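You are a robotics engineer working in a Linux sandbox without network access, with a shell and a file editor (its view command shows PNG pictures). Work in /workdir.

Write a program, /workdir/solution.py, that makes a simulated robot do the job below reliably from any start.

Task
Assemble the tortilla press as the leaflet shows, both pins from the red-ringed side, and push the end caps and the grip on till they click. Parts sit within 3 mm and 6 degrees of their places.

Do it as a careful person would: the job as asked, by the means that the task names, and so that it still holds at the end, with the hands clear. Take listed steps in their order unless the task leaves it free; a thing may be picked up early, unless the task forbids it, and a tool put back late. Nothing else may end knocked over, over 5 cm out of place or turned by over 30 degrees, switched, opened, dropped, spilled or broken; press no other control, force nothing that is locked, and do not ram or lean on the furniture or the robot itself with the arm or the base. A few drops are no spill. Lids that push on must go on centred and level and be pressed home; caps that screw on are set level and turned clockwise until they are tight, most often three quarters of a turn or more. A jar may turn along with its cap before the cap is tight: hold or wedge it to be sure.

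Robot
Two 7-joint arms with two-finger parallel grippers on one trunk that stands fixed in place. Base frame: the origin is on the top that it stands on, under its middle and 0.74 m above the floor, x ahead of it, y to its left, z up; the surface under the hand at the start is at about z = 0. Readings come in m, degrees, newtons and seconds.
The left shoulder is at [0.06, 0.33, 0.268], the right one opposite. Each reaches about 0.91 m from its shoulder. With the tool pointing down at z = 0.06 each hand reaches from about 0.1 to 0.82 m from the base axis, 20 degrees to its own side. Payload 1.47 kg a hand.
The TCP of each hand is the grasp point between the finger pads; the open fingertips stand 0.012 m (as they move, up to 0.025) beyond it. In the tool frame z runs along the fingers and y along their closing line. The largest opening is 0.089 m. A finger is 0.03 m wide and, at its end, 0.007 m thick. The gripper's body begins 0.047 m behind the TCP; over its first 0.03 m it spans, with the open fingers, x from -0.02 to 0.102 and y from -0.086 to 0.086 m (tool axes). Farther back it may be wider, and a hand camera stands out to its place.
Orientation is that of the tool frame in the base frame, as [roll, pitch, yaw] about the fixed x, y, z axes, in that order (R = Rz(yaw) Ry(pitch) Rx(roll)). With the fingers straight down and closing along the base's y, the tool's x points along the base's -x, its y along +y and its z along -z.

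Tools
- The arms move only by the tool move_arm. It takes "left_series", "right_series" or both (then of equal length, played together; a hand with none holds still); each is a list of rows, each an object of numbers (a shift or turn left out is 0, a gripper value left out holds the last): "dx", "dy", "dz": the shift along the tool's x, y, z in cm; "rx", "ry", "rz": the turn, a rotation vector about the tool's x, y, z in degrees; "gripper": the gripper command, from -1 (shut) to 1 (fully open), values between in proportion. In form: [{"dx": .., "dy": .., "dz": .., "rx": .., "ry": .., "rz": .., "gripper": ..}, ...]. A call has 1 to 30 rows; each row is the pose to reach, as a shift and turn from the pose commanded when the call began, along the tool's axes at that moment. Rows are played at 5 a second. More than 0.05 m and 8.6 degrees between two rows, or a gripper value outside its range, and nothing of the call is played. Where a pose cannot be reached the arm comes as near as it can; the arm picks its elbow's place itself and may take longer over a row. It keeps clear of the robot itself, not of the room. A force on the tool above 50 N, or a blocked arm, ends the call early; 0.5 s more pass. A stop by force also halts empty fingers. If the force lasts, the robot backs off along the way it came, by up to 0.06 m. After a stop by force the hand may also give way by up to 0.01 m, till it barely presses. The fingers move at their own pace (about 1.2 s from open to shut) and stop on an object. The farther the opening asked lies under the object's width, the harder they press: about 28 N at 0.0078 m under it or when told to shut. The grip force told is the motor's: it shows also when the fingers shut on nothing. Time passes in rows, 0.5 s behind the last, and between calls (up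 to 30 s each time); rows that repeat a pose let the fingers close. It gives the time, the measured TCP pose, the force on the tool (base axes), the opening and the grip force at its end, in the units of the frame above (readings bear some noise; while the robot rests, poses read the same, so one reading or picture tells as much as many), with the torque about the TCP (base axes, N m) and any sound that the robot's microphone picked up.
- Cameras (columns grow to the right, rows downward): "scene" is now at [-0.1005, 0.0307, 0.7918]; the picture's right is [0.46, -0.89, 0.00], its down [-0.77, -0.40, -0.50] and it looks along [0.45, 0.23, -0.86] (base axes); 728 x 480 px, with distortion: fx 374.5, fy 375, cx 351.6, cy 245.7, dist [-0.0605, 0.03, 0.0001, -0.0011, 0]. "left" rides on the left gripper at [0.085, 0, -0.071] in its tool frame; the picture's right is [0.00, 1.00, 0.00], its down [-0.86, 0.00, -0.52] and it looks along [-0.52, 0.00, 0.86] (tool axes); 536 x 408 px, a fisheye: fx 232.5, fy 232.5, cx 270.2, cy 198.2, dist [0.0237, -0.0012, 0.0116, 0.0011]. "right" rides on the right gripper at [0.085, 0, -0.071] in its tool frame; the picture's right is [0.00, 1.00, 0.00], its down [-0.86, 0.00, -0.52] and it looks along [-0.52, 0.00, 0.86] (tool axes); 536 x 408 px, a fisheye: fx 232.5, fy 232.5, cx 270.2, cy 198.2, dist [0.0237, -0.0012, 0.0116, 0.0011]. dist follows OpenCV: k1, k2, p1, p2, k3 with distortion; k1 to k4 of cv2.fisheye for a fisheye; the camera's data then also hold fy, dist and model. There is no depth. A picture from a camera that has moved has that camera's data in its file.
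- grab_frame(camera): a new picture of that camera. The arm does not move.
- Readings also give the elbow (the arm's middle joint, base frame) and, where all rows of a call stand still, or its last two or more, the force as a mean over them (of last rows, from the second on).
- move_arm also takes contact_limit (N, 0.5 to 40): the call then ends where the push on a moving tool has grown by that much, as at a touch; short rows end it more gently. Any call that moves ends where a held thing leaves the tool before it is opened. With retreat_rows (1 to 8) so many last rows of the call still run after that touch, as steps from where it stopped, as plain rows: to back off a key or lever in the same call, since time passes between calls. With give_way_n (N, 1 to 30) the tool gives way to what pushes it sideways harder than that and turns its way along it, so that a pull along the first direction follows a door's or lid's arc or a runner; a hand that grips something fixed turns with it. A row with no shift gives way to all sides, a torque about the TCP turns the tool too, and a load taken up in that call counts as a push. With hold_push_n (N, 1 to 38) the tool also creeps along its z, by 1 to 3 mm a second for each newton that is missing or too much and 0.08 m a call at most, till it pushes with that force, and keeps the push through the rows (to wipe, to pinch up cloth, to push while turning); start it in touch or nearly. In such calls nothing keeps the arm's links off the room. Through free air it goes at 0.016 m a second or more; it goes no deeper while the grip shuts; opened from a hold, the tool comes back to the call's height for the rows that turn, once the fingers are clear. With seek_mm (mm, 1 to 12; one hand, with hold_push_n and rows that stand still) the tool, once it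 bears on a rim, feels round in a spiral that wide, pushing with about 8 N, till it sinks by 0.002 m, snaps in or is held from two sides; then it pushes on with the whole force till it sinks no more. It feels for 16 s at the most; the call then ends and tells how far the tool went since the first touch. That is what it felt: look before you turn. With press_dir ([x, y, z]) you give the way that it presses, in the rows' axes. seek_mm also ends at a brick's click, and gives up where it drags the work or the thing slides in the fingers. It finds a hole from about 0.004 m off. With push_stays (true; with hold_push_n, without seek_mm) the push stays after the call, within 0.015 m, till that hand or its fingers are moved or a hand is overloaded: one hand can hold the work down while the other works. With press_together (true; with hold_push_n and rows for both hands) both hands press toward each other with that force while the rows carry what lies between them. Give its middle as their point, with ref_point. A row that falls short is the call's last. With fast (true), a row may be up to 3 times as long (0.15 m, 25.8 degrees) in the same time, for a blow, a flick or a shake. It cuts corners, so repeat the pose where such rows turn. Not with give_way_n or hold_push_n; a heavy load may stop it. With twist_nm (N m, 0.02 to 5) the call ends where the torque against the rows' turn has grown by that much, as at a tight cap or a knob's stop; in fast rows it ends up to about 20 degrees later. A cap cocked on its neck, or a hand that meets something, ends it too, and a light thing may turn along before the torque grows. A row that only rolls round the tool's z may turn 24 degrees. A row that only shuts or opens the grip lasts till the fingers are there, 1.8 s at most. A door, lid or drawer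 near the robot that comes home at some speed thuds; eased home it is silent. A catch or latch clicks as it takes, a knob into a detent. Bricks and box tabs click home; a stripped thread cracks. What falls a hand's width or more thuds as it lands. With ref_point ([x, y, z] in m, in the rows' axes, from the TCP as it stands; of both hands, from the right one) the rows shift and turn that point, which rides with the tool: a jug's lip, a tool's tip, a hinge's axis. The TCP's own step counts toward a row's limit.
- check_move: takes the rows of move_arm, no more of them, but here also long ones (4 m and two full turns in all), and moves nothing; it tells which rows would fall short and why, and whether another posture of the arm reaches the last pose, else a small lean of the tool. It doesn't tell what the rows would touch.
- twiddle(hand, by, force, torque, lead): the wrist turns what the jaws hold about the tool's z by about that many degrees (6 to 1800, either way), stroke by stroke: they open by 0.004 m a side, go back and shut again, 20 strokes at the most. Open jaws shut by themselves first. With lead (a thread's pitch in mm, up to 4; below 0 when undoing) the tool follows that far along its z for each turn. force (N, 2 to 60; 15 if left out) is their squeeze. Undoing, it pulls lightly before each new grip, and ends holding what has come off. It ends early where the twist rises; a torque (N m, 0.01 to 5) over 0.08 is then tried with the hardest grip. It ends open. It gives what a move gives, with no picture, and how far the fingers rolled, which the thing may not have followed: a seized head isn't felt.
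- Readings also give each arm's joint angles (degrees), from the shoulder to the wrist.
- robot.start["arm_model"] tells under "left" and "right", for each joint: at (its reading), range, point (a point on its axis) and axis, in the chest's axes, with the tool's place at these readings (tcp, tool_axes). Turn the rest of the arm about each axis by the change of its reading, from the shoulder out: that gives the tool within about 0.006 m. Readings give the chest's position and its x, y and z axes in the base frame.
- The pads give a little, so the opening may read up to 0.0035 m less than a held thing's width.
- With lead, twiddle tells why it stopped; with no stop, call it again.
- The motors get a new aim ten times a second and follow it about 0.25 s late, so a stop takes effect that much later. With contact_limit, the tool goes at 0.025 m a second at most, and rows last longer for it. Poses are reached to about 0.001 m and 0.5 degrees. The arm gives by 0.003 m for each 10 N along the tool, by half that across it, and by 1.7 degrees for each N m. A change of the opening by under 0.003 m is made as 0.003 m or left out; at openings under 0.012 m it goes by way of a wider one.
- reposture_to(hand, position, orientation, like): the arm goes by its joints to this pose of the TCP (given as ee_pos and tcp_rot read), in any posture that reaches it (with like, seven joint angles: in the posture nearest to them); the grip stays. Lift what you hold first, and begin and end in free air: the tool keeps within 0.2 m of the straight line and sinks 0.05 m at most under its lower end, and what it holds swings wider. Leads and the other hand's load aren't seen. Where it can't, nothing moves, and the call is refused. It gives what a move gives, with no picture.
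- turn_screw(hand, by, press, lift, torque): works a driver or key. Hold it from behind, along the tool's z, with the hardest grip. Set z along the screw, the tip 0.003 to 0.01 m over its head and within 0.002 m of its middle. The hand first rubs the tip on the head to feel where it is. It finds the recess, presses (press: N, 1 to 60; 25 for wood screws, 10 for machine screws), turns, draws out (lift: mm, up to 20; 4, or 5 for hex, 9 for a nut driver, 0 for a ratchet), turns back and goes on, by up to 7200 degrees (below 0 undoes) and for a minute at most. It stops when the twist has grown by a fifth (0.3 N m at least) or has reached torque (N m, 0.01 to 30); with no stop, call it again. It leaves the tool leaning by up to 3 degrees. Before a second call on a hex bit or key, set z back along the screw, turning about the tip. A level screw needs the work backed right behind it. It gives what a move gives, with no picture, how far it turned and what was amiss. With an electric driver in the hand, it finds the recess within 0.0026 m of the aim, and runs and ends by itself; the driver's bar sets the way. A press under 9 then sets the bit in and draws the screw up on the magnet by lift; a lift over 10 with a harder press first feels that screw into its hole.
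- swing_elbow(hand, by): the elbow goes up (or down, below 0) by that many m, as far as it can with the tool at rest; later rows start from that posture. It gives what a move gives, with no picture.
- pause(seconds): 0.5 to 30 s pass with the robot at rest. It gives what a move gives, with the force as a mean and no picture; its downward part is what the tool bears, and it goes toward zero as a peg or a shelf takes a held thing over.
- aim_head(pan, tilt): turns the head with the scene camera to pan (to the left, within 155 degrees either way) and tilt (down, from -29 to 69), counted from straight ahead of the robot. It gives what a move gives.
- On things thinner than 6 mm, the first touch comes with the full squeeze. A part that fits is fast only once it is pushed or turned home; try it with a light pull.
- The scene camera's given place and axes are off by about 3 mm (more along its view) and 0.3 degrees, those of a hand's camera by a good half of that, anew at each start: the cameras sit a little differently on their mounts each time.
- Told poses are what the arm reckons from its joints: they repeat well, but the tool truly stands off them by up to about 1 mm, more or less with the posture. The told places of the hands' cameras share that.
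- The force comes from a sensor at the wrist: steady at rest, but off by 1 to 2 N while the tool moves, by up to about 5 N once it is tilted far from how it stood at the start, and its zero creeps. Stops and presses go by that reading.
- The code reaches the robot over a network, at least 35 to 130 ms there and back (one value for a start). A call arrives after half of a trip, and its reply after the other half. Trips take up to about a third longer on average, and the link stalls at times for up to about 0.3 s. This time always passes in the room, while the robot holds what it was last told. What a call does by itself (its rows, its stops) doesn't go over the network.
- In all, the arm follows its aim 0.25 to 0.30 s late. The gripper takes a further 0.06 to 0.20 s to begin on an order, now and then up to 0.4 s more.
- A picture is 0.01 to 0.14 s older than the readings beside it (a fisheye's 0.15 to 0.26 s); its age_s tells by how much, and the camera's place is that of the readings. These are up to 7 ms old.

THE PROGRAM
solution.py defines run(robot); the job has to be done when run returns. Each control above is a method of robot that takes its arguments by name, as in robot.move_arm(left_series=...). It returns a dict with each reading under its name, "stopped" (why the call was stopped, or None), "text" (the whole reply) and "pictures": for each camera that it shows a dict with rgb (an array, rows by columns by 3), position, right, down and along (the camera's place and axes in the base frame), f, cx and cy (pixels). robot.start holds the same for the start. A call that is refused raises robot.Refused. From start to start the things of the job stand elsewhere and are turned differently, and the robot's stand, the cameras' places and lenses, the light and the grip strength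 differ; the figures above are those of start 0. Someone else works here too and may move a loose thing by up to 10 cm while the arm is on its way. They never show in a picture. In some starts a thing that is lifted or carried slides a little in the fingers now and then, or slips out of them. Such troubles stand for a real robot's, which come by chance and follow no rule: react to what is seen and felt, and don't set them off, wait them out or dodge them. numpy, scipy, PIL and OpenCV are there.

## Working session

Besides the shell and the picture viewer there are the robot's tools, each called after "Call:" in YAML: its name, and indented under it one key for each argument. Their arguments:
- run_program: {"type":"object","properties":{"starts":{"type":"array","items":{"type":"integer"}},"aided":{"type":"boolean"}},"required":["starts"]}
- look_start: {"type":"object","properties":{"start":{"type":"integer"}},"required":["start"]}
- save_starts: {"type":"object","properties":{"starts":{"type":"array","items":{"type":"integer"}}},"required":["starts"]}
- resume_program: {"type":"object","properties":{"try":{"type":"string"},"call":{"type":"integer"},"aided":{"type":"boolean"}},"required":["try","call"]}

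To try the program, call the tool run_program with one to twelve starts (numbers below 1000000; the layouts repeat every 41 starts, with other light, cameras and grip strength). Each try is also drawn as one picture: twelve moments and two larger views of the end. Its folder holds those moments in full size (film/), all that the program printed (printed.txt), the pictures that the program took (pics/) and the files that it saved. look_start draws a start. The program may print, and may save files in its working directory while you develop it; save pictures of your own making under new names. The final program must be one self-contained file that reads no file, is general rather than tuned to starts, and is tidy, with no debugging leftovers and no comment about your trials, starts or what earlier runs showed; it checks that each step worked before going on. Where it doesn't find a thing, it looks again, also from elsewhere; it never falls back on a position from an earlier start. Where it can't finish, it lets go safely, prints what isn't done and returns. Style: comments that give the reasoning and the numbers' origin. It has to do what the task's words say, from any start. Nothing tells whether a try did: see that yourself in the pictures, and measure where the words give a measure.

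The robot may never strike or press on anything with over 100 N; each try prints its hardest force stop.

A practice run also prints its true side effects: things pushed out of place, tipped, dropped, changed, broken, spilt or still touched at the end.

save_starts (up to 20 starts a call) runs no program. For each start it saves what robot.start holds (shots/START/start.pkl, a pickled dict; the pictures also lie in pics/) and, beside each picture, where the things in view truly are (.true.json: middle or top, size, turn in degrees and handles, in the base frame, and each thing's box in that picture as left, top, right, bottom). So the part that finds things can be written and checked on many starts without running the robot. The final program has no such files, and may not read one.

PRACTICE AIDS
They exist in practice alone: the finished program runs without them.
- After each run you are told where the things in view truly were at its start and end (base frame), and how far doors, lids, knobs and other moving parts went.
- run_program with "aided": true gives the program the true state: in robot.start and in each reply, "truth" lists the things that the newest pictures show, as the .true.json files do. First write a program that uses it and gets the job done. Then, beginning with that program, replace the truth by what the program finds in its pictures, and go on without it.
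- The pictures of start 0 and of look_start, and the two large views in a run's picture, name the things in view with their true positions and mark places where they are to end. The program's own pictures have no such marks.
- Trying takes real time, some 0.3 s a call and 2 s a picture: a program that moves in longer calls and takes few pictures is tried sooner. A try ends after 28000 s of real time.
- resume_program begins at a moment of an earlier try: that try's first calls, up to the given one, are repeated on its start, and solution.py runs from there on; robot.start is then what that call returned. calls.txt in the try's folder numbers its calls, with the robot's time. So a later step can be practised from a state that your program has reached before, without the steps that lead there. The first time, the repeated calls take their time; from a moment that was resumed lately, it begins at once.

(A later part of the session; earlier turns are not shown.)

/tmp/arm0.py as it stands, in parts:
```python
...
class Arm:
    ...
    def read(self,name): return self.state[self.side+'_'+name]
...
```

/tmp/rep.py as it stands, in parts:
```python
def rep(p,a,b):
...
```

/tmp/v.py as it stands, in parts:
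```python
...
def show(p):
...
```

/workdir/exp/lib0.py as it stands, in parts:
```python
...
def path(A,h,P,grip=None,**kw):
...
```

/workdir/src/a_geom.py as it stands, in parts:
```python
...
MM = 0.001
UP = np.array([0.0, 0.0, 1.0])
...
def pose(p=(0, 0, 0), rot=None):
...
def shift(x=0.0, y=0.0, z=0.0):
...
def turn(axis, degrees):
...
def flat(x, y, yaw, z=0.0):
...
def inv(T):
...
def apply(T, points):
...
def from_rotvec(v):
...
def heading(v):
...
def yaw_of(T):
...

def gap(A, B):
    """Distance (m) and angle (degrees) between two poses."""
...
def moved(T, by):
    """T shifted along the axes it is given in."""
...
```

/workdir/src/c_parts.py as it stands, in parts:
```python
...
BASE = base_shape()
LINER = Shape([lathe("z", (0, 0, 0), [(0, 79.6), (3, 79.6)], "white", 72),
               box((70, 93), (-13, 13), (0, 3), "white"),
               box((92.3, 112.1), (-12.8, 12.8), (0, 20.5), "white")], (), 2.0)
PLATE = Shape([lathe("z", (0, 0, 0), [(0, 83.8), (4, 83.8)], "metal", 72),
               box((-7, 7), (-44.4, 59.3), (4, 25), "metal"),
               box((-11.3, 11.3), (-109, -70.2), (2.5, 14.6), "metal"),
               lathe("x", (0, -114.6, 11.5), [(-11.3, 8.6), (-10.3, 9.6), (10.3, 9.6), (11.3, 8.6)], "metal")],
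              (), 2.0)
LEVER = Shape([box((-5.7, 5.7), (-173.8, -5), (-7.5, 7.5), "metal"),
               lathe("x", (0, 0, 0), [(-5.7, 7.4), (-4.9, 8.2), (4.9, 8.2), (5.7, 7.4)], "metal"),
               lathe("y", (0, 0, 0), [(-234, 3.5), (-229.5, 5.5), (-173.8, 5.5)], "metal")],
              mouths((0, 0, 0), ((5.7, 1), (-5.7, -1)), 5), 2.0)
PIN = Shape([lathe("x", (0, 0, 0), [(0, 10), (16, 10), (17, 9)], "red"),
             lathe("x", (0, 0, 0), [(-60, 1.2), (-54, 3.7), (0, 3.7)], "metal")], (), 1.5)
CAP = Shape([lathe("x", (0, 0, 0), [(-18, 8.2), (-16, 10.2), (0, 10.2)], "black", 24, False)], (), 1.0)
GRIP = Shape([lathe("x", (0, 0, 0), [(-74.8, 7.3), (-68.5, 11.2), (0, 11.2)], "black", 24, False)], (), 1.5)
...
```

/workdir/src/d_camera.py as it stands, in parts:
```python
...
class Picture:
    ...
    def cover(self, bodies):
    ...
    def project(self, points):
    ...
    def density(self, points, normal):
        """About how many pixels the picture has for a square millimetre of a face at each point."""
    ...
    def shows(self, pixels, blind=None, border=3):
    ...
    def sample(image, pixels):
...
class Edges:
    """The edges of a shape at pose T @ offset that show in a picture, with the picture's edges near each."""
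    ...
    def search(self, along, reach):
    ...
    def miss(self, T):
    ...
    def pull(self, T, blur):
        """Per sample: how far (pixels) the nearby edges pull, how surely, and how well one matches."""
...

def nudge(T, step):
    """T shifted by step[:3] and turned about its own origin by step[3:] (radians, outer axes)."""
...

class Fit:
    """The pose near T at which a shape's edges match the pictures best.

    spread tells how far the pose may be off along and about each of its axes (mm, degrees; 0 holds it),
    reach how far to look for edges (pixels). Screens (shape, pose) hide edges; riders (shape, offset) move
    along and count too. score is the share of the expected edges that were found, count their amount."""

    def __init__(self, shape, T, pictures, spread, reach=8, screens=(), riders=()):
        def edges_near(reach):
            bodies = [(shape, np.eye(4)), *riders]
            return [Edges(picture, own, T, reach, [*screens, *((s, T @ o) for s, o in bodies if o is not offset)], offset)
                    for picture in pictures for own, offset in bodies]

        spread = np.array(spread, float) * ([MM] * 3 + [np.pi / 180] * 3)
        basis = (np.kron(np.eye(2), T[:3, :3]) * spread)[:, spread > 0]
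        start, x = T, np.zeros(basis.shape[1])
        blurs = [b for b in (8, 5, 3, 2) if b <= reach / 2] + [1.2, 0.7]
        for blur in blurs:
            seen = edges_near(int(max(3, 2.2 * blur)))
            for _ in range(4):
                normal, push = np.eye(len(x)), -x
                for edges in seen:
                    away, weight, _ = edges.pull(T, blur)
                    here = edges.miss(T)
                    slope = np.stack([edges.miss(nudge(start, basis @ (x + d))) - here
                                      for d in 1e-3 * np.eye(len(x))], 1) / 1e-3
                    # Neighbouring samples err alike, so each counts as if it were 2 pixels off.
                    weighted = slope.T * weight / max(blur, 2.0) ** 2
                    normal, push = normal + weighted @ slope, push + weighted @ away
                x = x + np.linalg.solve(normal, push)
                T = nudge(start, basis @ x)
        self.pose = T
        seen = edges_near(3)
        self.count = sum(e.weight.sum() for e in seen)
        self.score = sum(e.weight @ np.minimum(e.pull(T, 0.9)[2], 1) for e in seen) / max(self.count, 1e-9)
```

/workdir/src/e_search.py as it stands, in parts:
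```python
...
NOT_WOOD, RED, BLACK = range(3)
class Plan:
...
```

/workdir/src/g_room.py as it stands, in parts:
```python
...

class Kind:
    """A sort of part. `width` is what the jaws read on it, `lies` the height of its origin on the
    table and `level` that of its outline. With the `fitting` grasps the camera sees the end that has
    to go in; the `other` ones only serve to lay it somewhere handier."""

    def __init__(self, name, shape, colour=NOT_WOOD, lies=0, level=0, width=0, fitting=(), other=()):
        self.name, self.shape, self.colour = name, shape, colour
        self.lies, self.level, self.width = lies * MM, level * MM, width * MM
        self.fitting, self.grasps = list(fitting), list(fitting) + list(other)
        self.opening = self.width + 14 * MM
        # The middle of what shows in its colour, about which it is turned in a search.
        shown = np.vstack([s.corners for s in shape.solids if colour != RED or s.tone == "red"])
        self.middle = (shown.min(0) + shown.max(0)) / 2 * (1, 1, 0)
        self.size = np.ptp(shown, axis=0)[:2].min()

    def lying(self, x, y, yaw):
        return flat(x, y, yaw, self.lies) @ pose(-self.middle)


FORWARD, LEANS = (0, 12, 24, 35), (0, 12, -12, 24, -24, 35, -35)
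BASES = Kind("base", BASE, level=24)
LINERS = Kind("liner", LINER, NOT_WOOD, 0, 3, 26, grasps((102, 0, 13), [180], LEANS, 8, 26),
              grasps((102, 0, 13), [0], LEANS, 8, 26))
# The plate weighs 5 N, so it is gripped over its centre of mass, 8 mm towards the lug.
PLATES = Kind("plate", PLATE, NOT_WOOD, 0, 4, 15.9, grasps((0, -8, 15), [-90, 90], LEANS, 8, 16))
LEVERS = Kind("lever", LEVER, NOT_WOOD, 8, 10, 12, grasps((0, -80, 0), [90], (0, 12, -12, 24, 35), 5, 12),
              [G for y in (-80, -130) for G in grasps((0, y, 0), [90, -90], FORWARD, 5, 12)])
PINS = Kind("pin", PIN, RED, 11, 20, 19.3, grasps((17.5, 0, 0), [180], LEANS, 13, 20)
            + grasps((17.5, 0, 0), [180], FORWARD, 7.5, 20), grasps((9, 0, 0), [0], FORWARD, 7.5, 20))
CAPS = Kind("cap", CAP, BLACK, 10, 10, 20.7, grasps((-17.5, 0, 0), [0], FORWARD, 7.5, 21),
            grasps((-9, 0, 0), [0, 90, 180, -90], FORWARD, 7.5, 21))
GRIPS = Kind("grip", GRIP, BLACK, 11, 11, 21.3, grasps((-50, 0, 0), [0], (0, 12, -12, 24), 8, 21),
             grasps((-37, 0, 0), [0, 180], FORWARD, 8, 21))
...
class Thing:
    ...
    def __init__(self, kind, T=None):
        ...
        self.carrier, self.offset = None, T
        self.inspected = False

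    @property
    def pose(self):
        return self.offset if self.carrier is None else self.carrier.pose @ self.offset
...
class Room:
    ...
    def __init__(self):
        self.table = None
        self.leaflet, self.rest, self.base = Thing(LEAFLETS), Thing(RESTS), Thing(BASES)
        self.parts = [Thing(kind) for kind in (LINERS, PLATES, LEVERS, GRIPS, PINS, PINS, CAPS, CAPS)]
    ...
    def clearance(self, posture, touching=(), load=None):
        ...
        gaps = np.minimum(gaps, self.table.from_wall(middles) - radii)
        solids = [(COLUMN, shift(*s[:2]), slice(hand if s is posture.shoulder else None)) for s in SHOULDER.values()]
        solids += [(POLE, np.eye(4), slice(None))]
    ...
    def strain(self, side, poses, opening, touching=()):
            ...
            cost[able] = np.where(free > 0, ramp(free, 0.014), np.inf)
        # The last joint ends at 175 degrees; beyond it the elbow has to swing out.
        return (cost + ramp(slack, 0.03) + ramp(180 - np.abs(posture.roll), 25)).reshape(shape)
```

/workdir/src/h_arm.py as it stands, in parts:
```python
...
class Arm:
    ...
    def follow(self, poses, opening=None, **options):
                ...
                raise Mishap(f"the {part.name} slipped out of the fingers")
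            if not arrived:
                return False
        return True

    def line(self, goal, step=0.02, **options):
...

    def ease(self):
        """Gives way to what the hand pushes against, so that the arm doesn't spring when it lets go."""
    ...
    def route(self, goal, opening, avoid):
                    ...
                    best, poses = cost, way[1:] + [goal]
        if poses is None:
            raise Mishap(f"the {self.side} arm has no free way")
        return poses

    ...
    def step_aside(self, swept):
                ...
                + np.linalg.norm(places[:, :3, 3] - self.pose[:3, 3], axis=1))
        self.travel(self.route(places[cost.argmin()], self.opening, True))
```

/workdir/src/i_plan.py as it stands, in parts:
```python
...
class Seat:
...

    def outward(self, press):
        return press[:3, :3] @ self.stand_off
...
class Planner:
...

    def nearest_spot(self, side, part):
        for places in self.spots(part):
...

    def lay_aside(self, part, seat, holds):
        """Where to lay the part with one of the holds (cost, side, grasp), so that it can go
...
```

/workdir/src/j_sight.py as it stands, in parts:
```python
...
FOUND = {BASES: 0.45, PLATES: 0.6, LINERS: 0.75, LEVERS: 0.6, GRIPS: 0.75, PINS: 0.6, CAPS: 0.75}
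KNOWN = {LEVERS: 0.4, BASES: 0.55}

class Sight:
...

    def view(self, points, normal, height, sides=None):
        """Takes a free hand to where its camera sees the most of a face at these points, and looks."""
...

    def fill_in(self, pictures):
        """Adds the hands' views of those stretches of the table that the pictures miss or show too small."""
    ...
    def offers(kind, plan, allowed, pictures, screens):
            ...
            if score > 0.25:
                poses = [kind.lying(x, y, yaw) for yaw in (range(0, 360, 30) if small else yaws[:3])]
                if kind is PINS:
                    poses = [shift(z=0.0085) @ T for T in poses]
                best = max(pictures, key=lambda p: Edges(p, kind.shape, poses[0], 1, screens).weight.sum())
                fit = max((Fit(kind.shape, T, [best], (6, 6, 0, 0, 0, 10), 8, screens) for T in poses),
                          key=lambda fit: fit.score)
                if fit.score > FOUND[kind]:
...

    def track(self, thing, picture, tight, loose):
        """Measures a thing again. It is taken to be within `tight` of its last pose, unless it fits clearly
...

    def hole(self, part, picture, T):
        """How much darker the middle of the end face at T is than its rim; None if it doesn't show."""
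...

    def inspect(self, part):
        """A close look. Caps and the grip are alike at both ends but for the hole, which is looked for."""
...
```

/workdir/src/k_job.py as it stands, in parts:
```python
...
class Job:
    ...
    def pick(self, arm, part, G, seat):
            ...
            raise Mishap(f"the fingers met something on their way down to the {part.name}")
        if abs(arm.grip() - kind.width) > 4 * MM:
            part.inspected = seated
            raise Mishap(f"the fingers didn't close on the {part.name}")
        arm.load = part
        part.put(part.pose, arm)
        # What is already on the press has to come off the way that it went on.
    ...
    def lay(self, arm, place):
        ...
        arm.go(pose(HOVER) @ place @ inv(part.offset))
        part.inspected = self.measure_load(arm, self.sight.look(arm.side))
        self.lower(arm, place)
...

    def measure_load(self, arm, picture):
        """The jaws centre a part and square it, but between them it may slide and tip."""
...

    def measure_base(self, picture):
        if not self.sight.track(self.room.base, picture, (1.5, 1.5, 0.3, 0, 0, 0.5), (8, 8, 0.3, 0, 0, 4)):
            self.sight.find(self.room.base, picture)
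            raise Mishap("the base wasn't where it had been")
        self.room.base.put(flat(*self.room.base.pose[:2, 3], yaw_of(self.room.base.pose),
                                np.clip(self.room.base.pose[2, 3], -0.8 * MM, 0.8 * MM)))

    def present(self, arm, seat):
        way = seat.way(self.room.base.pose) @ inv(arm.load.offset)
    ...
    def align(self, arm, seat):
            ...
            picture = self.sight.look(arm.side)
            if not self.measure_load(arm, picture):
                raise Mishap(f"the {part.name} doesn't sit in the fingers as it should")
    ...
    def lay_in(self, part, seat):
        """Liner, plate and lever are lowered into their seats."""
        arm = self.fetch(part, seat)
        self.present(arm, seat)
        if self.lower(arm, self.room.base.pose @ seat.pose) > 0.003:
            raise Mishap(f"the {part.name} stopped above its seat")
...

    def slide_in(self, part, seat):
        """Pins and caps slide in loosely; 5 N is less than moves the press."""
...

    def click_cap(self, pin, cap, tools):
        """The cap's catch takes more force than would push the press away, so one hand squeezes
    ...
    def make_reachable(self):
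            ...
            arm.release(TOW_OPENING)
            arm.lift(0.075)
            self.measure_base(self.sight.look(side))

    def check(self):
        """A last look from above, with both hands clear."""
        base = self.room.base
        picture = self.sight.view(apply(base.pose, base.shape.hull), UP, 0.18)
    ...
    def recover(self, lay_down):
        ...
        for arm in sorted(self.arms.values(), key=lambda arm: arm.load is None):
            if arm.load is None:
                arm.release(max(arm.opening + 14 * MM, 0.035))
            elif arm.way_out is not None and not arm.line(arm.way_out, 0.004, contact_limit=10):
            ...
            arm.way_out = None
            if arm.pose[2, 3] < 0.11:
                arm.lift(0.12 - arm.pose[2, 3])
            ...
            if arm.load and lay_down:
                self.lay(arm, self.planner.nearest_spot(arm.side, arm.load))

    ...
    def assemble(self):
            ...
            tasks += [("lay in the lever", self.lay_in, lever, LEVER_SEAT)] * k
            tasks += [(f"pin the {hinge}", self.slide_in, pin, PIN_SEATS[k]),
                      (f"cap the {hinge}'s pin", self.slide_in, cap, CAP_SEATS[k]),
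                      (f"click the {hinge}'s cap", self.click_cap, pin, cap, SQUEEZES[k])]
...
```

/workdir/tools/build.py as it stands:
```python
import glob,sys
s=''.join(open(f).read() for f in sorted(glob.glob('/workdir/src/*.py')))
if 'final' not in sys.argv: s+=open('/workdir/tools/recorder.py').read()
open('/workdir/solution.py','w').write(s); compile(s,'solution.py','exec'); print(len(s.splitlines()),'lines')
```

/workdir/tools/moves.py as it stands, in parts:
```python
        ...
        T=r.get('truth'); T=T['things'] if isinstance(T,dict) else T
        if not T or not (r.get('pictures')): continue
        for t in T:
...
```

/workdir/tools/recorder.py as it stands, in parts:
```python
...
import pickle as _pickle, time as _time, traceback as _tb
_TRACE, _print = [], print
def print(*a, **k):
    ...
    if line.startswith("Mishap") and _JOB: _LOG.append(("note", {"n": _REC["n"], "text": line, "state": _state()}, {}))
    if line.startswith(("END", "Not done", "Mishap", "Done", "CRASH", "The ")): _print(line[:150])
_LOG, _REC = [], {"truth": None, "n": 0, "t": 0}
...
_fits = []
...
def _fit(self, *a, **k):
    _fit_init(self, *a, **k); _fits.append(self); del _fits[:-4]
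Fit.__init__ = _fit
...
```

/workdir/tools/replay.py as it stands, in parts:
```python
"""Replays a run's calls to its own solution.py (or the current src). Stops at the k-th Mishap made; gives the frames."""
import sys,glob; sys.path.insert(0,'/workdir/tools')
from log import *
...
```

View /tmp/show.png

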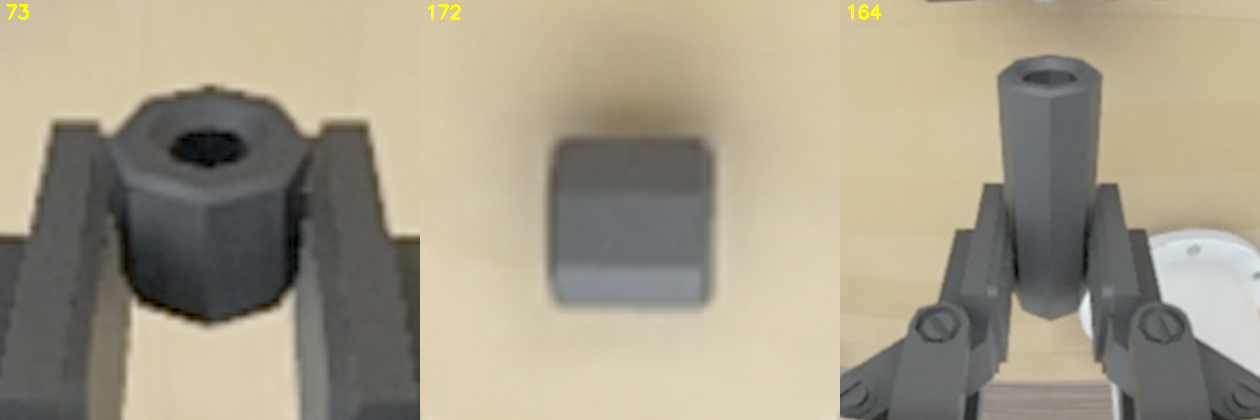

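```bash
cd /workdir && export OMP_NUM_THREADS=1 OPENBLAS_NUM_THREADS=1; for r in 016_start22 016_start10 017_start0 017_start5 017_start7; do grep -A12 "click_cap" runs/$r/trace.txt | grep "track pin\|track cap\|snap" | cut -c1-100 | sed 's/track//;s/True//;s/lim=None//' | paste - - - | cut -c1-230; done; grep -h "short by" runs/01[67]*/trace.txt | grep -v "out of" | awk '{printf "%s ",$3}'; cat > /tmp/a.py <<'E'
import sys; sys.path.insert(0,'/workdir/tools')
from replay import *
ns,job,F=replay('17:7',upto=105); globals().update({k:v for k,v in ns.items() if k[0]!='_' and k not in('run','print')})
C=calls(load('17:7')); pic=job.sight.picture('left',C[105][2]['pictures']['left']); lever=job.room.parts[2]
plan=Plan([pic],shift(*lever.middle[:2])@shift(z=LEVERS.level),(0.3,0.3))
m=plan.matches(LEVER,LEVERS.middle,NOT_WOOD,np.linalg.norm((plan.points-lever.middle)[...,:2],axis=-1)<0.14,1,6); print(m)
for yaw in m[0][3][:3]:
    f=Fit(LEVER,LEVERS.lying(*m[0][1:3],yaw),[pic],(6,6,0,0,0,10),8); print(yaw,f.score,f.count,apply(f.pose,LEVERS.middle),yaw_of(f.pose))
f=Fit(LEVER,LEVERS.lying(.339,.609,-94),[pic],(6,6,0,0,0,10),8); print(f.score,f.count,apply(f.pose,LEVERS.middle),yaw_of(f.pose))
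E
python3 /tmp/a.py; head -1 runs/017_start7/trace.txt | cut -c1-250
```

```text
   #116  pin  1.00/1.00 n=37 d=(0.2 -0.2 0.1 | 0.0 0.0 -0.0)	   #116  cap  1.00/1.00 n=31 d=(-0.5 0.4 -0.1 | 0.0 0.0 -0.0)	   #118 t=212.2 r  F=[-1.8, 3.0, 2.7] w=0.0813 heard=snap
   #181  pin  1.00/1.00 n=37 d=(2.4 -0.3 -0.1 | 0.0 0.0 0.0)	   #181  cap  0.99/0.99 n=31 d=(-0.5 -0.5 -0.1 | 0.0 0.0 0.1)	   #183 t=329.7 r  F=[-1.1, 0.2, 2.8] w=0.0813 heard=snap
   #103  pin  0.99/0.99 n=36 d=(2.1 0.3 -0.1 | 0.0 0.0 0.0)	   #103  cap  1.00/1.00 n=30 d=(-0.3 0.5 -0.1 | 0.0 0.0 -0.1)	   #105 t=207.5 r  F=[-0.2, 0.1, 1.7] w=0.0812 heard=snap
   #173  pin  0.98/0.99 n=36 d=(2.2 0.1 -0.0 | 0.0 0.0 -0.0)	   #173  cap  0.93/0.93 n=30 d=(-0.3 0.2 -0.1 | 0.0 0.0 -0.0)	   #175 t=322.7 l  F=[-0.9, -0.2, 2.9] w=0.0812 heard=snap
   #117  pin  1.00/1.00 n=38 d=(2.0 0.5 -0.1 | 0.0 0.0 0.1)	   #117  cap  0.99/0.99 n=31 d=(-0.2 0.6 -0.2 | 0.0 0.0 -0.1)	   #119 t=209.6 r  F=[0.0, 1.1, 1.1] w=0.0813 heard=snap
   #210  pin  1.00/1.00 n=37 d=(2.7 -0.1 0.1 | 0.0 0.0 -0.0)	   #210  cap  0.99/0.99 n=30 d=(-0.2 0.0 -0.0 | 0.0 0.0 -0.0)	   #212 t=365.6 l  F=[-1.9, 0.2, 3.3] w=0.0813 heard=snap
   #82  pin  1.00/1.00 n=38 d=(2.5 0.2 -0.1 | 0.0 0.0 -0.0)	   #82  cap  0.97/0.99 n=31 d=(-0.2 0.5 -0.2 | 0.0 0.0 -0.1)	   #84 t=159.5 r  F=[-1.2, 0.1, 3.7] w=0.0817 heard=snap
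   #145  pin  0.99/0.99 n=36 d=(2.2 -0.1 0.0 | 0.0 0.0 -0.0)	   #145  cap  0.97/0.97 n=30 d=(-0.5 0.2 -0.1 | 0.0 0.0 -0.0)	   #147 t=276.6 r  F=[-0.6, 0.4, 2.3] w=0.0817 heard=snap
   #97  pin  0.99/0.99 n=37 d=(2.3 0.3 -0.1 | 0.0 0.0 0.0)	   #97  cap  1.00/1.00 n=30 d=(-0.1 0.1 -0.0 | 0.0 0.0 -0.0)	   #99 t=192.8 r  F=[-0.8, -0.4, 2.7] w=0.0813 heard=snap
59.3 0.0 2.6 0.3 1.9 -0.2 1.1 5.4 -7.5 61.5 61.0 0.5 1.3 -0.5 1.8 6.1 -3.0 0.3 1.2 -1.2 1.6 6.9 -2.5 -0.8 0.8 0.6 -0.6 0.9 5.2 -2.4 0.1 1.1 stopped at call 106 end
[(0.7931275367736816, np.float64(0.34008560703192486), np.float64(0.6117031365305962), array([ 84., 264., 228., 174., 354., 114., 186.,   6., 204., 156., 138., 300.,  48., 336.,  36.,  24., 318.]))]
84.0 0.6924453159383885 187.84655168125605 [0.34  0.612 0.008] 85.60878741515108
264.0 0.682258330508664 193.74946480043053 [0.34  0.611 0.008] -94.89846685732425
228.0 0.05017305033403842 191.28863708113755 [0.339 0.612 0.008] -127.0527444186525
0.6810545906600647 193.71547444768404 [0.34  0.611 0.008] -94.88922605599697
   #8 search base(297.9 245.1 0.0 | 0.0 0.0 -92.0); liner(278.3 48.7 0.0 | 0.0 0.0 -178.9); plate(365.1 464.9 0.0 | 0.0 0.0 -100.8); lever(451.3 600.4 8.0 | 0.0 0.0 -94.9); grip(198.5 544.6 11.0 | 0.0 0.0 -13.5); pin(370.6 -164.8 19.5 | 0.0 0.0 -114.
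```

```bash
cd /workdir && export OMP_NUM_THREADS=1 OPENBLAS_NUM_THREADS=1; cat > /tmp/a.py <<'E'
import sys,re; sys.path.insert(0,'/workdir/tools')
from show import *
ims=[]
def rough(pic,T):
    pts=np.array([[(x,y,5.5) for x in np.linspace(-3,3,7)] for y in np.linspace(-222,-182,9)])*MM
    px=pic.project(apply(T,pts))
    if not pic.shows(px).all(): return np.nan
    v=pic.sample(pic.tones,px); return np.median(np.linalg.norm(v.std(1),axis=-1))/(v[...,0].mean()+20)
for run in ('15:22','16:22','16:10','17:0','17:5','17:7'):
    a,b=run.split(':'); tr=open(f'runs/0{a}_start{b}/trace.txt').read(); C=calls(load(run))
    for m in re.finditer(r'#(\d+) search lever\(([-\d.]+) ([-\d.]+) [-\d.]+ \| \S+ \S+ ([-\d.]+)\)',tr):
        n=int(m[1]); pic=Picture(list(C[n][2]['pictures'].values())[0]); T=flat(float(m[2])*MM,float(m[3])*MM,float(m[4]),0.008)
        F=[Fit(LEVER,X,[pic],(3,3,0,0,0,2),8) for X in (T,T@pose(2*LEVERS.middle)@turn('z',180))]
        print(run,n,[round(f.score,2) for f in F],[round(float(rough(pic,f.pose)),3) for f in F])
        p=pic.project(apply(T,[[0,0.012,0],[0,-0.24,0]])); c=p.mean(0); d=p[1]-p[0]; M=cv2.getRotationMatrix2D(tuple(c),heading(d),900/np.linalg.norm(d)); M[:,2]+=np.array([500,50])-c
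        ims.append(cv2.warpAffine(pic.rgb,M,(1000,100),flags=cv2.INTER_CUBIC))
cv2.imwrite('/tmp/show.png',np.vstack(ims)[...,::-1])
E
python3 /tmp/a.py
```

```text
15:22 88 [np.float64(0.83), np.float64(0.67)] [0.134, 0.024]
15:22 101 [np.float64(0.7), np.float64(0.68)] [0.08, 0.019]
15:22 103 [np.float64(0.95), np.float64(0.93)] [0.101, 0.008]
16:22 124 [np.float64(0.83), np.float64(0.67)] [0.127, 0.02]
16:10 111 [np.float64(0.91), np.float64(0.82)] [0.052, 0.011]
17:0 126 [np.float64(0.79), np.float64(0.66)] [0.078, 0.015]
17:5 90 [np.float64(0.74), np.float64(0.61)] [0.067, 0.011]
17:7 105 [np.float64(0.69), np.float64(0.68)] [0.017, 0.059]
```

View /tmp/show.png

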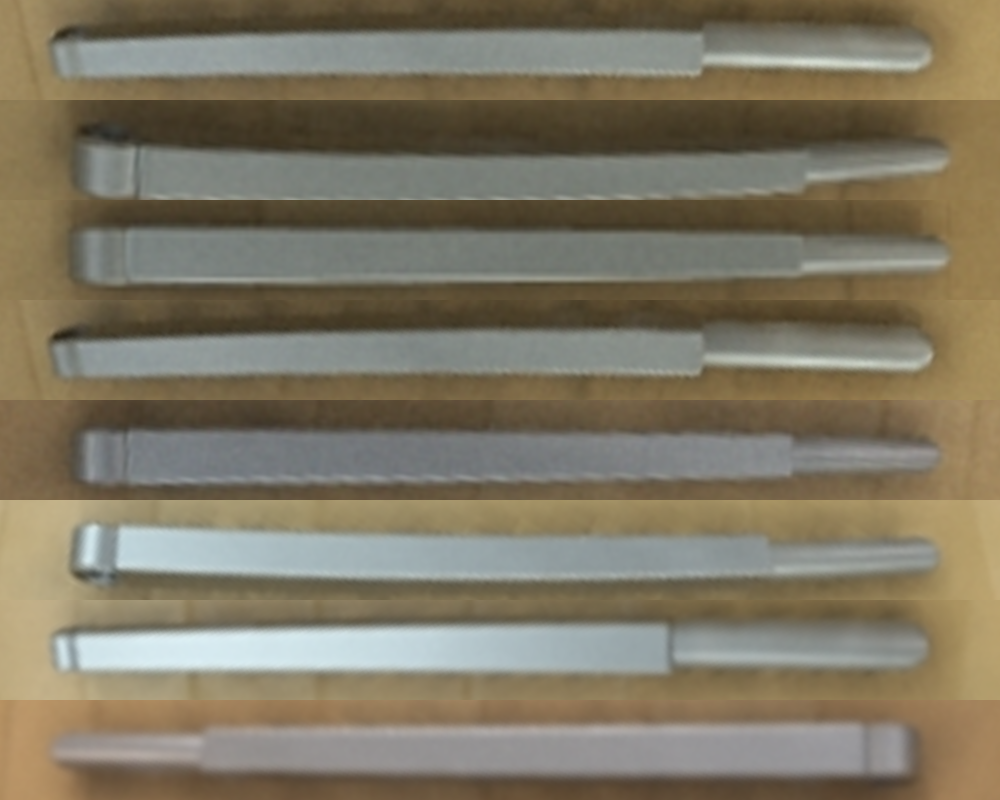

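```bash
cd /workdir && export OMP_NUM_THREADS=1 OPENBLAS_NUM_THREADS=1; python3 - <<'E'
exec(open('/tmp/rep.py').read())
def between(p,a,b,new):
    p='/workdir/src/'+p; t=open(p).read(); i=t.index(a); j=t.index(b,i) if b else len(t); open(p,'w').write(t[:i]+new+t[j:])
open('/tmp/rep.py','a').write('''
def between(p,a,b,new):
    p='/workdir/src/'+p if '/' not in p else p
    t=open(p).read(); assert t.count(a)==1,(p,a,t.count(a)); i=t.index(a); j=t.index(b,i) if b else len(t); open(p,'w').write(t[:i]+new+t[j:])
''')
# ---- Fit with pivot
between('d_camera.py','def nudge(T, step):',None,'''class Fit:
    """The pose near T at which a shape's edges match the pictures best.

    spread tells how far the pose may be off along and about the axes of the pivot (mm, degrees; 0 holds it),
    reach how far to look for edges (pixels). Screens (shape, pose) hide edges; riders (shape, offset) move
    along and count too. score is the share of the expected edges that were found, count their amount."""

    def __init__(self, shape, T, pictures, spread, reach=8, screens=(), pivot=None, riders=()):
        pivot = level(T) if pivot is None else pivot
        spread = np.array(spread, float) * ([MM] * 3 + [np.pi / 180] * 3)
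        basis, held, bodies = np.diag(spread)[:, spread > 0], inv(pivot) @ T, [(shape, np.eye(4)), *riders]

        def place(x):
            return pivot @ pose(basis[:3] @ x, from_rotvec(basis[3:] @ x)) @ held

        def edges_near(T, reach):
            return [Edges(picture, own, T, reach, [*screens, *((s, T @ o) for s, o in bodies if o is not offset)], offset)
                    for picture in pictures for own, offset in bodies]

        x = np.zeros(basis.shape[1])
        for blur in [b for b in (8, 5, 3, 2) if b <= reach / 2] + [1.2, 0.7]:
            seen = edges_near(T, int(max(3, 2.2 * blur)))
            for _ in range(4):
                normal, push, nudged = np.eye(len(x)), -x, [place(x + d) for d in 1e-3 * np.eye(len(x))]
                for edges in seen:
                    away, weight, _ = edges.pull(T, blur)
                    here = edges.miss(T)
                    slope = np.stack([edges.miss(other) - here for other in nudged], 1) / 1e-3
                    # Neighbouring samples err alike, so each counts as if it were 2 pixels off.
                    weighted = slope.T * weight / max(blur, 2.0) ** 2
                    normal, push = normal + weighted @ slope, push + weighted @ away
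                x = x + np.linalg.solve(normal, push)
                T = place(x)
        self.pose, seen = T, edges_near(T, 3)
        self.count = sum(e.weight.sum() for e in seen)
        self.score = sum(e.weight @ np.minimum(e.pull(T, 0.9)[2], 1) for e in seen) / max(self.count, 1e-9)
''')
rep('a_geom.py','''def gap(A, B):''','''def level(T):
    """The level frame at T whose y is nearest to T's."""
    return flat(*T[:2, 3], heading(T[:3, 1]) - 90, T[2, 3])


def gap(A, B):''')
# ---- kinds
between('g_room.py','class Kind:','FORWARD, LEANS','''class Kind:
    """A sort of part. `stances` are the ways it lies, first that on the bare table; `level` is the height
    of its outline and `width` what the jaws read on it. With the `fitting` grasps the camera sees the end
    that has to go in; the `other` ones only serve to lay it somewhere handier."""

    def __init__(self, name, shape, colour=NOT_WOOD, stances=(np.eye(4),), level=0, width=0, fitting=(), other=()):
        self.name, self.shape, self.colour, self.stances = name, shape, colour, stances
        self.level, self.width = level * MM, width * MM
        self.fitting, self.grasps = list(fitting), list(fitting) + list(other)
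        self.opening = self.width + 14 * MM
        # The middle of what shows in its colour, about which it is turned in a search.
        shown = np.vstack([s.corners for s in shape.solids if colour != RED or s.tone == "red"])
        self.middle = (shown.min(0) + shown.max(0)) / 2 * (1, 1, 0)
        self.size = np.ptp(shown, axis=0)[:2].min()

    def lying(self, x, y, yaw, stance=0):
        T = self.stances[stance]
        return flat(x, y, yaw) @ moved(T, -apply(T, self.middle) * (1, 1, 0))

    def turned(self, T, degrees):
        """T turned round on the spot."""
        spot = pose(apply(T, self.middle))
        return spot @ turn("z", degrees) @ inv(spot) @ T


''')
rep('g_room.py','Kind("liner", LINER, NOT_WOOD, 0, 3,','Kind("liner", LINER, NOT_WOOD, [shift()], 3,')
rep('g_room.py','Kind("plate", PLATE, NOT_WOOD, 0, 4,','Kind("plate", PLATE, NOT_WOOD, [shift()], 4,')
rep('g_room.py','''Kind("lever", LEVER, NOT_WOOD, 8, 10, 12, grasps''','''Kind("lever", LEVER, NOT_WOOD, [shift(z=0.008)], 10, 12,
              grasps''')
rep('g_room.py','''PINS = Kind("pin", PIN, RED, 11, 20, 19.3, grasps((17.5, 0, 0), [180], LEANS, 13, 20)
            + grasps((17.5, 0, 0), [180], FORWARD, 7.5, 20), grasps((9, 0, 0), [0], FORWARD, 7.5, 20))''','''# A pin lies level on its rest; on the table its tip sinks.
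PINS = Kind("pin", PIN, RED, [shift(z=0.01) @ turn("y", -6.6), shift(z=0.0195)], 16, 19.3,
            grasps((17.5, 0, 0), [180], LEANS, 13, 20) + grasps((17.5, 0, 0), [180], FORWARD, 7.5, 20),
            grasps((9, 0, 0), [0], FORWARD, 7.5, 20))''')
rep('g_room.py','Kind("cap", CAP, BLACK, 10, 10,','Kind("cap", CAP, BLACK, [shift(z=0.01)], 10,')
rep('g_room.py','''Kind("grip", GRIP, BLACK, 11, 11, 21.3, grasps''','''Kind("grip", GRIP, BLACK, [shift(z=0.011)], 11, 22, grasps''')
rep('g_room.py','''        self.inspected = False

    @property
    def pose''','''        self.inspected, self.home = False, None

    @property
    def pose''')
rep('g_room.py','''        self.table = None
''','''        self.table, self.missed = None, {side: [] for side in SHOULDER}
''')
rep('g_room.py','''        solids = [(COLUMN''','''        # The robot keeps an arm 130 mm from the middle of the other's shoulder.
        for shoulder in SHOULDER.values():
            if shoulder is not posture.shoulder:
                gaps = np.minimum(gaps, np.linalg.norm(middles - shoulder, axis=-1) - radii - 0.127)
        solids = [(COLUMN''')
rep('g_room.py','''        # The last joint ends''','''        # Where the arm has failed to get once, it is sent again only for want of another way.
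        for T in self.missed[side]:
            cost += 4 * ((np.linalg.norm(poses[:, :3, 3] - T[:3, 3], axis=1) < 0.03)
                         & (np.sum(poses[:, :3, :3] * T[:3, :3], (1, 2)) > 1 + 2 * np.cos(np.radians(10))))
        # The last joint ends''')
# ---- arm
rep('h_arm.py','''            if not arrived:
                return False''','''            if not arrived:
                if not reply["stopped"]:
                    self.room.missed[self.side].append(poses[-1])
                return False''')
rep('h_arm.py','''        if poses is None:
            raise''','''        if poses is None:
            self.room.missed[self.side].append(goal)
            raise''')
rep('h_arm.py','''        self.travel(self.route(places[cost.argmin()], self.opening, True))''','''        for k in np.argsort(cost)[:12]:
            with contextlib.suppress(Mishap):
                return self.travel(self.route(places[k], self.opening, True))
        raise Mishap(f"the {self.side} arm can't make way")''')
# ---- planner
rep('i_plan.py','''    def outward(self, press):''','''    def tipped(self, degrees):
        seat = copy.copy(self)
        seat.pose = self.pose @ turn("y", degrees)
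        return seat

    def outward(self, press):''')
between('i_plan.py','    def nearest_spot(','    def lay_aside(','''    def resting_place(self, side, part):
        """Where to put the load down: where it came from, or else nearby."""
        G = [inv(part.offset)]
        if part.home is not None and self.picking(side, part, G, pose(0.004 * UP) @ part.home).min() < 4:
            return part.home
        for places in self.spots(part):
            costs = self.picking(side, part, G, pose(0.006 * UP) @ places)[:, 0]
            if costs.min() < leaning(part.offset) + 0.5:
                return places[costs.argmin()]
        raise Mishap(f"there is no room to lay the {part.name} down")

''')
# ---- sight
rep('j_sight.py','KNOWN = {LEVERS: 0.4, BASES: 0.55}','KNOWN = {BASES: 0.5, PLATES: 0.6, LINERS: 0.7, LEVERS: 0.4, GRIPS: 0.7, PINS: 0.6, CAPS: 0.78}')
between('j_sight.py','    def view(self','    def fill_in(','''    def view(self, points, normal, height):
        """Takes a free hand to where its camera sees the most of a face at these points, and looks."""
        options, aim = [], points.mean(0) * (1, 1, 0) + height * UP
        offsets = np.linspace(-1, 1, 5) * (0.08 + height)
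        poses = np.array([upright(aim + (x, y, 0), yaw) for x in offsets for y in offsets for yaw in range(0, 360, 30)])
        for side, arm in self.arms.items():
            if arm.gripping:
                continue
            lens, posture, gain = copy.copy(self.finger_views[side][0]), Posture(side, poses), []
            lens.cover(hand_outline(OPEN))
            for T in poses:
                lens.frame = T @ CAMERA
                gain.append(np.mean(np.sqrt(lens.density(points, normal)) * lens.shows(lens.project(points), border=40)))
            cost = (self.room.strain(side, poses, OPEN) + np.abs(posture.roll - arm.posture.roll[0]) / 400
                    + np.linalg.norm(poses[:, :3, 3] - arm.pose[:3, 3], axis=1) - 25 * (height + 0.07) * np.array(gain))
            if arm.other.gripping:
                cost[apart(posture.balls(), arm.other.posture.balls())[:, 0] < 0.04] = np.inf
            options += [(c, side, T) for c, T, g in zip(cost, poses, gain) if np.isfinite(c) and g > 0]
        for _ in range(4):
            if not options:
                break
            _, side, T = min(options, key=lambda option: option[0])
            with contextlib.suppress(Mishap):
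                self.arms[side].go(T, OPEN)
                return self.look(side)
            options = [option for option in options if option[1] != side or gap(option[2], T)[0] > 0.02]
        return None

''')
rep('j_sight.py','''                poses = [kind.lying(x, y, yaw) for yaw in (range(0, 360, 30) if small else yaws[:3])]
                if kind is PINS:
                    poses = [shift(z=0.0085) @ T for T in poses]
''','''                poses = [kind.lying(x, y, yaw, stance) for stance in range(len(kind.stances))
                         for yaw in (range(0, 360, 30) if small else [*yaws[:3], yaws[0] + 180])]
''')
rep('j_sight.py','''                fit = max((Fit(kind.shape, T, [best], (6, 6, 0, 0, 0, 10), 8, screens) for T in poses),
                          key=lambda fit: fit.score)''','''                fit = max((Fit(kind.shape, T, [best], (6, 6, 0, 0, 0, 10), 8, screens, level(T @ pose(kind.middle)))
                           for T in poses), key=lambda fit: fit.score)''')
between('j_sight.py','    def track(self','    def hole(','''    def track(self, thing, picture, tight, loose, pivot=None, guesses=()):
        """Measures a thing again. It is taken to be within `tight` of its last pose, unless it fits clearly
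        better within `loose`: one view can't tell all freedoms apart. Guesses are tried if both fit badly.
        Tells whether it is there, or None if too little of its place shows."""
        screens, known = self.screens([thing]), KNOWN[thing.kind]
        pivot = level(thing.pose @ pose(thing.kind.middle)) if pivot is None else pivot
        best = Fit(thing.shape, thing.pose, [picture], tight, 6, screens, pivot)
        if best.count < 12:
            return None
        for k, T in enumerate(itertools.chain([thing.pose], guesses)):
            fit = Fit(thing.shape, T, [picture], loose, 8 if k else 16, screens, pivot)
            if fit.score > best.score + (0.1 if k else 0.05) and fit.count > 0.5 * best.count:
                best = fit
            if best.score > known + 0.15:
                break
        if best.score > known:
            thing.put(best.pose, thing.carrier)
        return bool(best.score > known)

    def track_base(self, picture):
        """Once the plate hides most of the base, what lies on it helps to find it again."""
        base = self.room.base
        riders = self.room.press[1:]

        def guesses():
            yield Fit(BASE, base.pose, [picture], (8, 8, 0, 0, 0, 4), 16, self.screens(self.room.press),
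                      riders=[(part.shape, part.offset) for part in riders]).pose

        found = self.track(base, picture, (1.5, 1.5, 0.3, 0, 0, 0.5), (8, 8, 0.3, 0, 0, 4), guesses=guesses())
        # It stands on the table; its measured height only takes up the camera's own error.
        base.put(flat(*base.pose[:2, 3], yaw_of(base.pose), np.clip(base.pose[2, 3], -0.8 * MM, 0.8 * MM)))
        return found

    def track_load(self, arm, picture):
        """The jaws centre a part and square it, but between them its weight may make it sink and tip.
        A pin's or a cap's tipping hardly shows from above, so it is only believed on strong evidence."""
        part = arm.load
        pads = level(arm.pose @ shift(z=fingertip(arm.opening) - 0.008))
        guesses = (pads @ shift(z=-sunk * MM) @ turn("y", tipped) @ inv(pads) @ part.pose
                   for tipped in (0, 7, -7, 14, -14, 22, -22, 32) for sunk in (0, 6, 12))
        return self.track(part, picture, (0.4, 0.3, 0.7, 0, 0.5, 0.5),
                          (1, 0.5, 6, 0, 1.5 if part.kind in (PINS, CAPS) else 6, 1), pads, guesses)

''')
between('j_sight.py','    def inspect(self',None,'''    def roundness(self, picture, T):
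        """How much the tone varies across the lever where its spigot would be: on the flat bar it doesn't."""
        points = [[(x, y, 5.5) for x in range(-3, 4)] for y in range(-222, -181, 5)]
        tones = picture.sample(picture.tones, picture.project(apply(T, np.array(points) * MM)))
        return np.median(np.linalg.norm(tones.std(1), axis=-1)) / (tones[..., 0].mean() + 20)

    def open_end(self, part, picture):
        """Caps and the grip are alike at both ends but for the hole, and a cap is about as long as it is thick.
        So each end is looked at in turn, till the hole shows: its middle is 0.4 to 0.8 darker than its rim."""
        def refit(T):
            return Fit(part.shape, T, [picture], (2, 2, 0, 0, 0, 4), 8, self.screens([part])).pose

        ends = [refit(part.kind.turned(part.pose, a)) for a in ((0, 180, 90, 270) if part.kind is CAPS else (0, 180))]
        darkness = [self.hole(picture, T) for T in ends]
        for k, T in enumerate(ends):
            if darkness[k] is None and max(d or 0 for d in darkness) < 0.45:
                picture = self.view(T[None, :3, 3], T[:3, 0], 0.07)
                if picture:
                    ends[k] = refit(T)
                    darkness[k] = self.hole(picture, ends[k])
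        return ends[int(np.argmax([0.25 if d is None else d for d in darkness]))]

    def inspect(self, part):
        """A close look, which also tells which end is which."""
        for _ in range(3):
            picture = self.view(apply(part.pose, part.shape.hull), UP, 0.06 + 0.4 * np.ptp(part.shape.hull, axis=0).max())
            before = part.middle
            if picture is None or self.search([part], [picture], before):
                self.find(part)
                picture = None
            elif np.linalg.norm(part.middle - before) < 0.03:
                break
        if picture and part.kind in (CAPS, GRIPS):
            part.put(self.open_end(part, picture))
        elif picture and part.kind is LEVERS:
            part.put(max((part.pose, LEVERS.turned(part.pose, 180)), key=lambda T: self.roundness(picture, T)))
        part.inspected = True
''')
rep('j_sight.py','def hole(self, part, picture, T):','def hole(self, picture, T):')
# ---- job
between('k_job.py','    def measure_load(','    def present(','''    def measure_base(self, picture):
        if self.sight.track_base(picture) is False:
            self.sight.find(self.room.base, picture)
            raise Mishap("the base wasn't where it had been")

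''')
rep('k_job.py','part.inspected = self.measure_load(arm, self.sight.look(arm.side))','part.inspected = self.sight.track_load(arm, self.sight.look(arm.side))')
rep('k_job.py','if not self.measure_load(arm, picture):','if not self.sight.track_load(arm, picture):')
rep('k_job.py','if abs(arm.grip() - kind.width) > 4 * MM:','if abs(arm.grip() - kind.width) > 2.2 * MM:')
rep('k_job.py','''        arm.load = part
''','''        arm.load, part.home = part, None if seated else part.pose
''')
rep('k_job.py','''        """Liner, plate and lever are lowered into their seats."""
''','''        """Liner, plate and lever are lowered into their seats."""
        if not self.room.base.inspected:
            self.sight.inspect(self.room.base)
''')
between('k_job.py','    def slide_in(','    def click_cap(','''    def insert_pin(self, pin, k):
        """A pin slides in loosely; 5 N is less than moves the press. The camera looks down on its tip and
        tells its height least well, so a tip that meets the ear is tried higher and lower."""
        hinged, seat = self.room.parts[1 + k], PIN_SEATS[k]
        if pin.carrier is not self.room.base and not SEATS[1 + k].holds(hinged):
            self.recover(lay_down=True)
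            self.lay_in(hinged, SEATS[1 + k])
        arm = self.fetch(pin, seat)
        self.present(arm, seat)
        for tipped in (2.5, -2.5, 5, 8, None):
            if self.slide(arm, seat, 5, 0.001) < 0.003:
                return self.let_go(arm, PIN_SEATS[k])
            arm.draw_back()
            if tipped:
                seat = PIN_SEATS[k].tipped(tipped)
                self.align(arm, seat)
        self.sight.track(hinged, self.sight.look(arm.side), (1.5, 1.5, 0.5, 0, 0, 1), (6, 6, 1, 0, 0, 5))
        raise Mishap("the pin didn't go through")

    def put_cap(self, pin, cap, k):
        """The cap goes on up to its catch and then takes the loose pin along for the last 2 mm.
        If the pin has gone farther, the cap isn't on and would fall off."""
        if not PIN_SEATS[k].holds(pin):
            self.recover(lay_down=True)
            self.insert_pin(pin, k)
        arm = self.fetch(cap, CAP_SEATS[k])
        self.present(arm, CAP_SEATS[k])
        short = self.slide(arm, CAP_SEATS[k], 5, 0)
        self.sight.track(pin, self.sight.look(arm.side), (3, 0.5, 0.3, 0, 0, 0.5), (8, 0.5, 0.3, 0, 0, 2))
        if short + (pin.offset - PIN_SEATS[k].pose)[0, 3] > 0.006:
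            raise Mishap("the cap didn't go onto the pin")
        self.let_go(arm, CAP_SEATS[k])

''')
rep('k_job.py','''            arm.lift(0.075)
            self.measure_base(self.sight.look(side))
''','''            arm.lift(0.075)
            picture = self.sight.view(apply(base.pose, BASE.hull), UP, 0.14) or self.sight.look(side)
            if not self.sight.track_base(picture):
                self.sight.find(base, picture)
            self.sight.track(self.room.parts[1], picture, (1.5, 1.5, 0, 0, 0, 1), (6, 6, 0, 0, 0, 3))
''')
between('k_job.py','''            if arm.load is None:
                arm.release(max''','''            if arm.pose[2, 3] < 0.11''','''            if arm.load is None and (arm.gripping or arm.opening < 0.02):
                arm.release(max(arm.opening + 14 * MM, 0.035))
            elif arm.load and not arm.draw_back():
                self.leave(arm, self.room.base)
''')
rep('k_job.py','self.planner.nearest_spot(','self.planner.resting_place(')
rep('k_job.py','''self.slide_in, pin, PIN_SEATS[k]),''','''self.insert_pin, pin, k),''')
rep('k_job.py','''self.slide_in, cap, CAP_SEATS[k]),''','''self.put_cap, pin, cap, k),''')
rep('h_arm.py','''    def ease(self):''','''    def draw_back(self):
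        """Back to where a slide began. Tells whether the load came along freely."""
        start, self.way_out = self.way_out, None
        return start is None or self.line(start, 0.004, contact_limit=10)

    def ease(self):''')
rep('/workdir/tools/recorder.py','''    if line.startswith(("END", "Not done", "Mishap", "Done", "CRASH", "The ")): _print(line[:150])''','''    if line.startswith("Mishap"): _MISHAPS.append(line[8:].replace("the ", ""))
    if line.startswith("END"): _print("; ".join(f"{m} x{_MISHAPS.count(m)}" for m in dict.fromkeys(_MISHAPS))[:300])
    if line.startswith(("END", "Not done", "CRASH", "The ")): _print(line[:50 if line[0] == "N" else 150])''')
rep('/workdir/tools/recorder.py','_TRACE, _print = [], print','_TRACE, _MISHAPS, _print = [], [], print')
rep('/workdir/tools/recorder.py','del _fits[:-4]','del _fits[4:-1]')
E
python3 tools/build.py; cat /tmp/t3.py tools/offline.py | head -90
```

```text
1939 lines
import sys; sys.path.insert(0,'/workdir/tools')
from offline import *
def lean(G): return int(round(np.degrees(np.arccos(-G[2,2]))))
def do(room,pl,part,seat):
    w=pl.direct(part,seat); h=pl.holds(part); txt=''
    if not w or w[0][0]>2.5:
        r=pl.lay_aside(part,seat,h[:6]) if h else None
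        if r and (not w or r[0]+1<w[0][0]):
            txt=f'T{r[1][0]}{lean(r[2])}>'; part.put(r[3]); w=pl.direct(part,seat)
    txt=f'{part.name}:'+txt+(f'{w[0][1][0]}{lean(w[0][2])}({w[0][0]:.1f})' if w else 'FAIL'+('seat' if h else 'pick'))
    part.put(room.base.pose@seat.pose,room.base); return txt
for s in map(int,sys.argv[1:]):
    t=time.time()
    try: room=true_room(s,np.random.default_rng(s))
    except IndexError: print(s,'missing truth'); continue
    if any(p.offset is None for p in room.parts): print(s,'missing truth'); continue
    pl=Planner(room); li,pa,le,gr,p1,p2,c1,c2=room.parts
    out=[do(room,pl,li,LINER_SEAT),do(room,pl,pa,PLATE_SEAT)]
    B=room.base.pose; way=pl.work_place()
    if way:
        room.base.put(way[2][-1]); out.append(f'TOW{way[0][0]} {np.round((room.base.pose-B)[:2,3]*100)} {wrap(yaw_of(room.base.pose)-yaw_of(B)):.0f}')
    for part,seat in((p1,PIN_SEATS[0]),(c1,CAP_SEATS[0]),(le,LEVER_SEAT),(p2,PIN_SEATS[1]),(c2,CAP_SEATS[1]),(gr,GRIP_SEAT)): out.append(do(room,pl,part,seat))
    out.append('sq %.1f %.1f'%tuple(min(pl.working(side,q,OPEN).min() for side in SHOULDER) for q in SQUEEZES))
    print(s,B[:2,3].round(2),' '.join(out),f'{time.time()-t:.0f}s',flush=True)
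"""Room from the truth of a saved start."""
import sys,time; sys.path.insert(0,'/workdir/tools')
from dev import *
import truth
ns=loadsrc(); globals().update({k:v for k,v in ns.items() if k!='__name__'})
np.set_printoptions(precision=3,suppress=True,linewidth=200)
def tool(S,side): return pose(S[side+'_ee_pos'],Rotation.from_euler('xyz',S[side+'_tcp_rot'],degrees=True).as_matrix())
def pics(S):
    out=[]
    for c,d in S['pictures'].items():
        p=Picture(d)
        for side in('left','right'):
            T=tool(S,side); m,r=Posture(side,T,S[side+'_opening'],S[side+'_elbow']).balls()
            if side==c:
                p.cover([apply(T,x) for x in hand_outline(S[side+'_opening'])]); p.cover_balls(m[0,-6:],r[-6:])
            else: p.cover_balls(m[0],r)
            p.cover([apply(shift(*SHOULDER[side][:2]),s.corners) for s in COLUMN.solids])
        p.cover([s.corners for s in POLE.solids])
        out.append(p)
    return out
import os
def true_room(s,rng=None):
    S=truth.start(s); room=Room(); tt=truth.things(s)
    f=f'/tmp/table{s}.pkl'
    if not os.path.exists(f):
        t=Table(pics(S)); pickle.dump((t.frame,t.half),open(f,'wb'))
    room.table=Table.__new__(Table); room.table.frame,room.table.half=pickle.load(open(f,'rb'))
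    get=lambda n:[t for t in tt if t['name']==n]
    P=lambda t,z=0,dy=0:flat(*t['centre'][:2],t['yaw']+dy,z)
    flip=lambda:180*int(rng.integers(2)) if rng is not None else 0
    room.leaflet.put(P(get('leaflet')[0])); room.table.face(room.leaflet.pose)
    room.base.put(P(get('tortilla press base')[0]))
    li,pl,le,gr,p1,p2,c1,c2=room.parts
    li.put(P(get('press liner')[0])@shift(-.0165,0,0)); pl.put(P(get('pressing plate')[0])@shift(0,.02,0))
    le.put(P(get('press lever')[0],.008,flip())@shift(0,.113,0)); gr.put(P(get('lever grip')[0],.011,90+flip())@shift(.0375,0,0))
    r=get('pin rest')[0]; room.rest.put(P(r)@shift(.028,0,0))
    for p,t in zip((p1,p2),get('press pin')): p.put(flat(*t['centre'][:2],r['yaw'],.0195)@shift(.0215,0,0))
    for p,t in zip((c1,c2),get('end cap')): p.put(P(t,.01,flip())@shift(.009,0,0))
    return room
```

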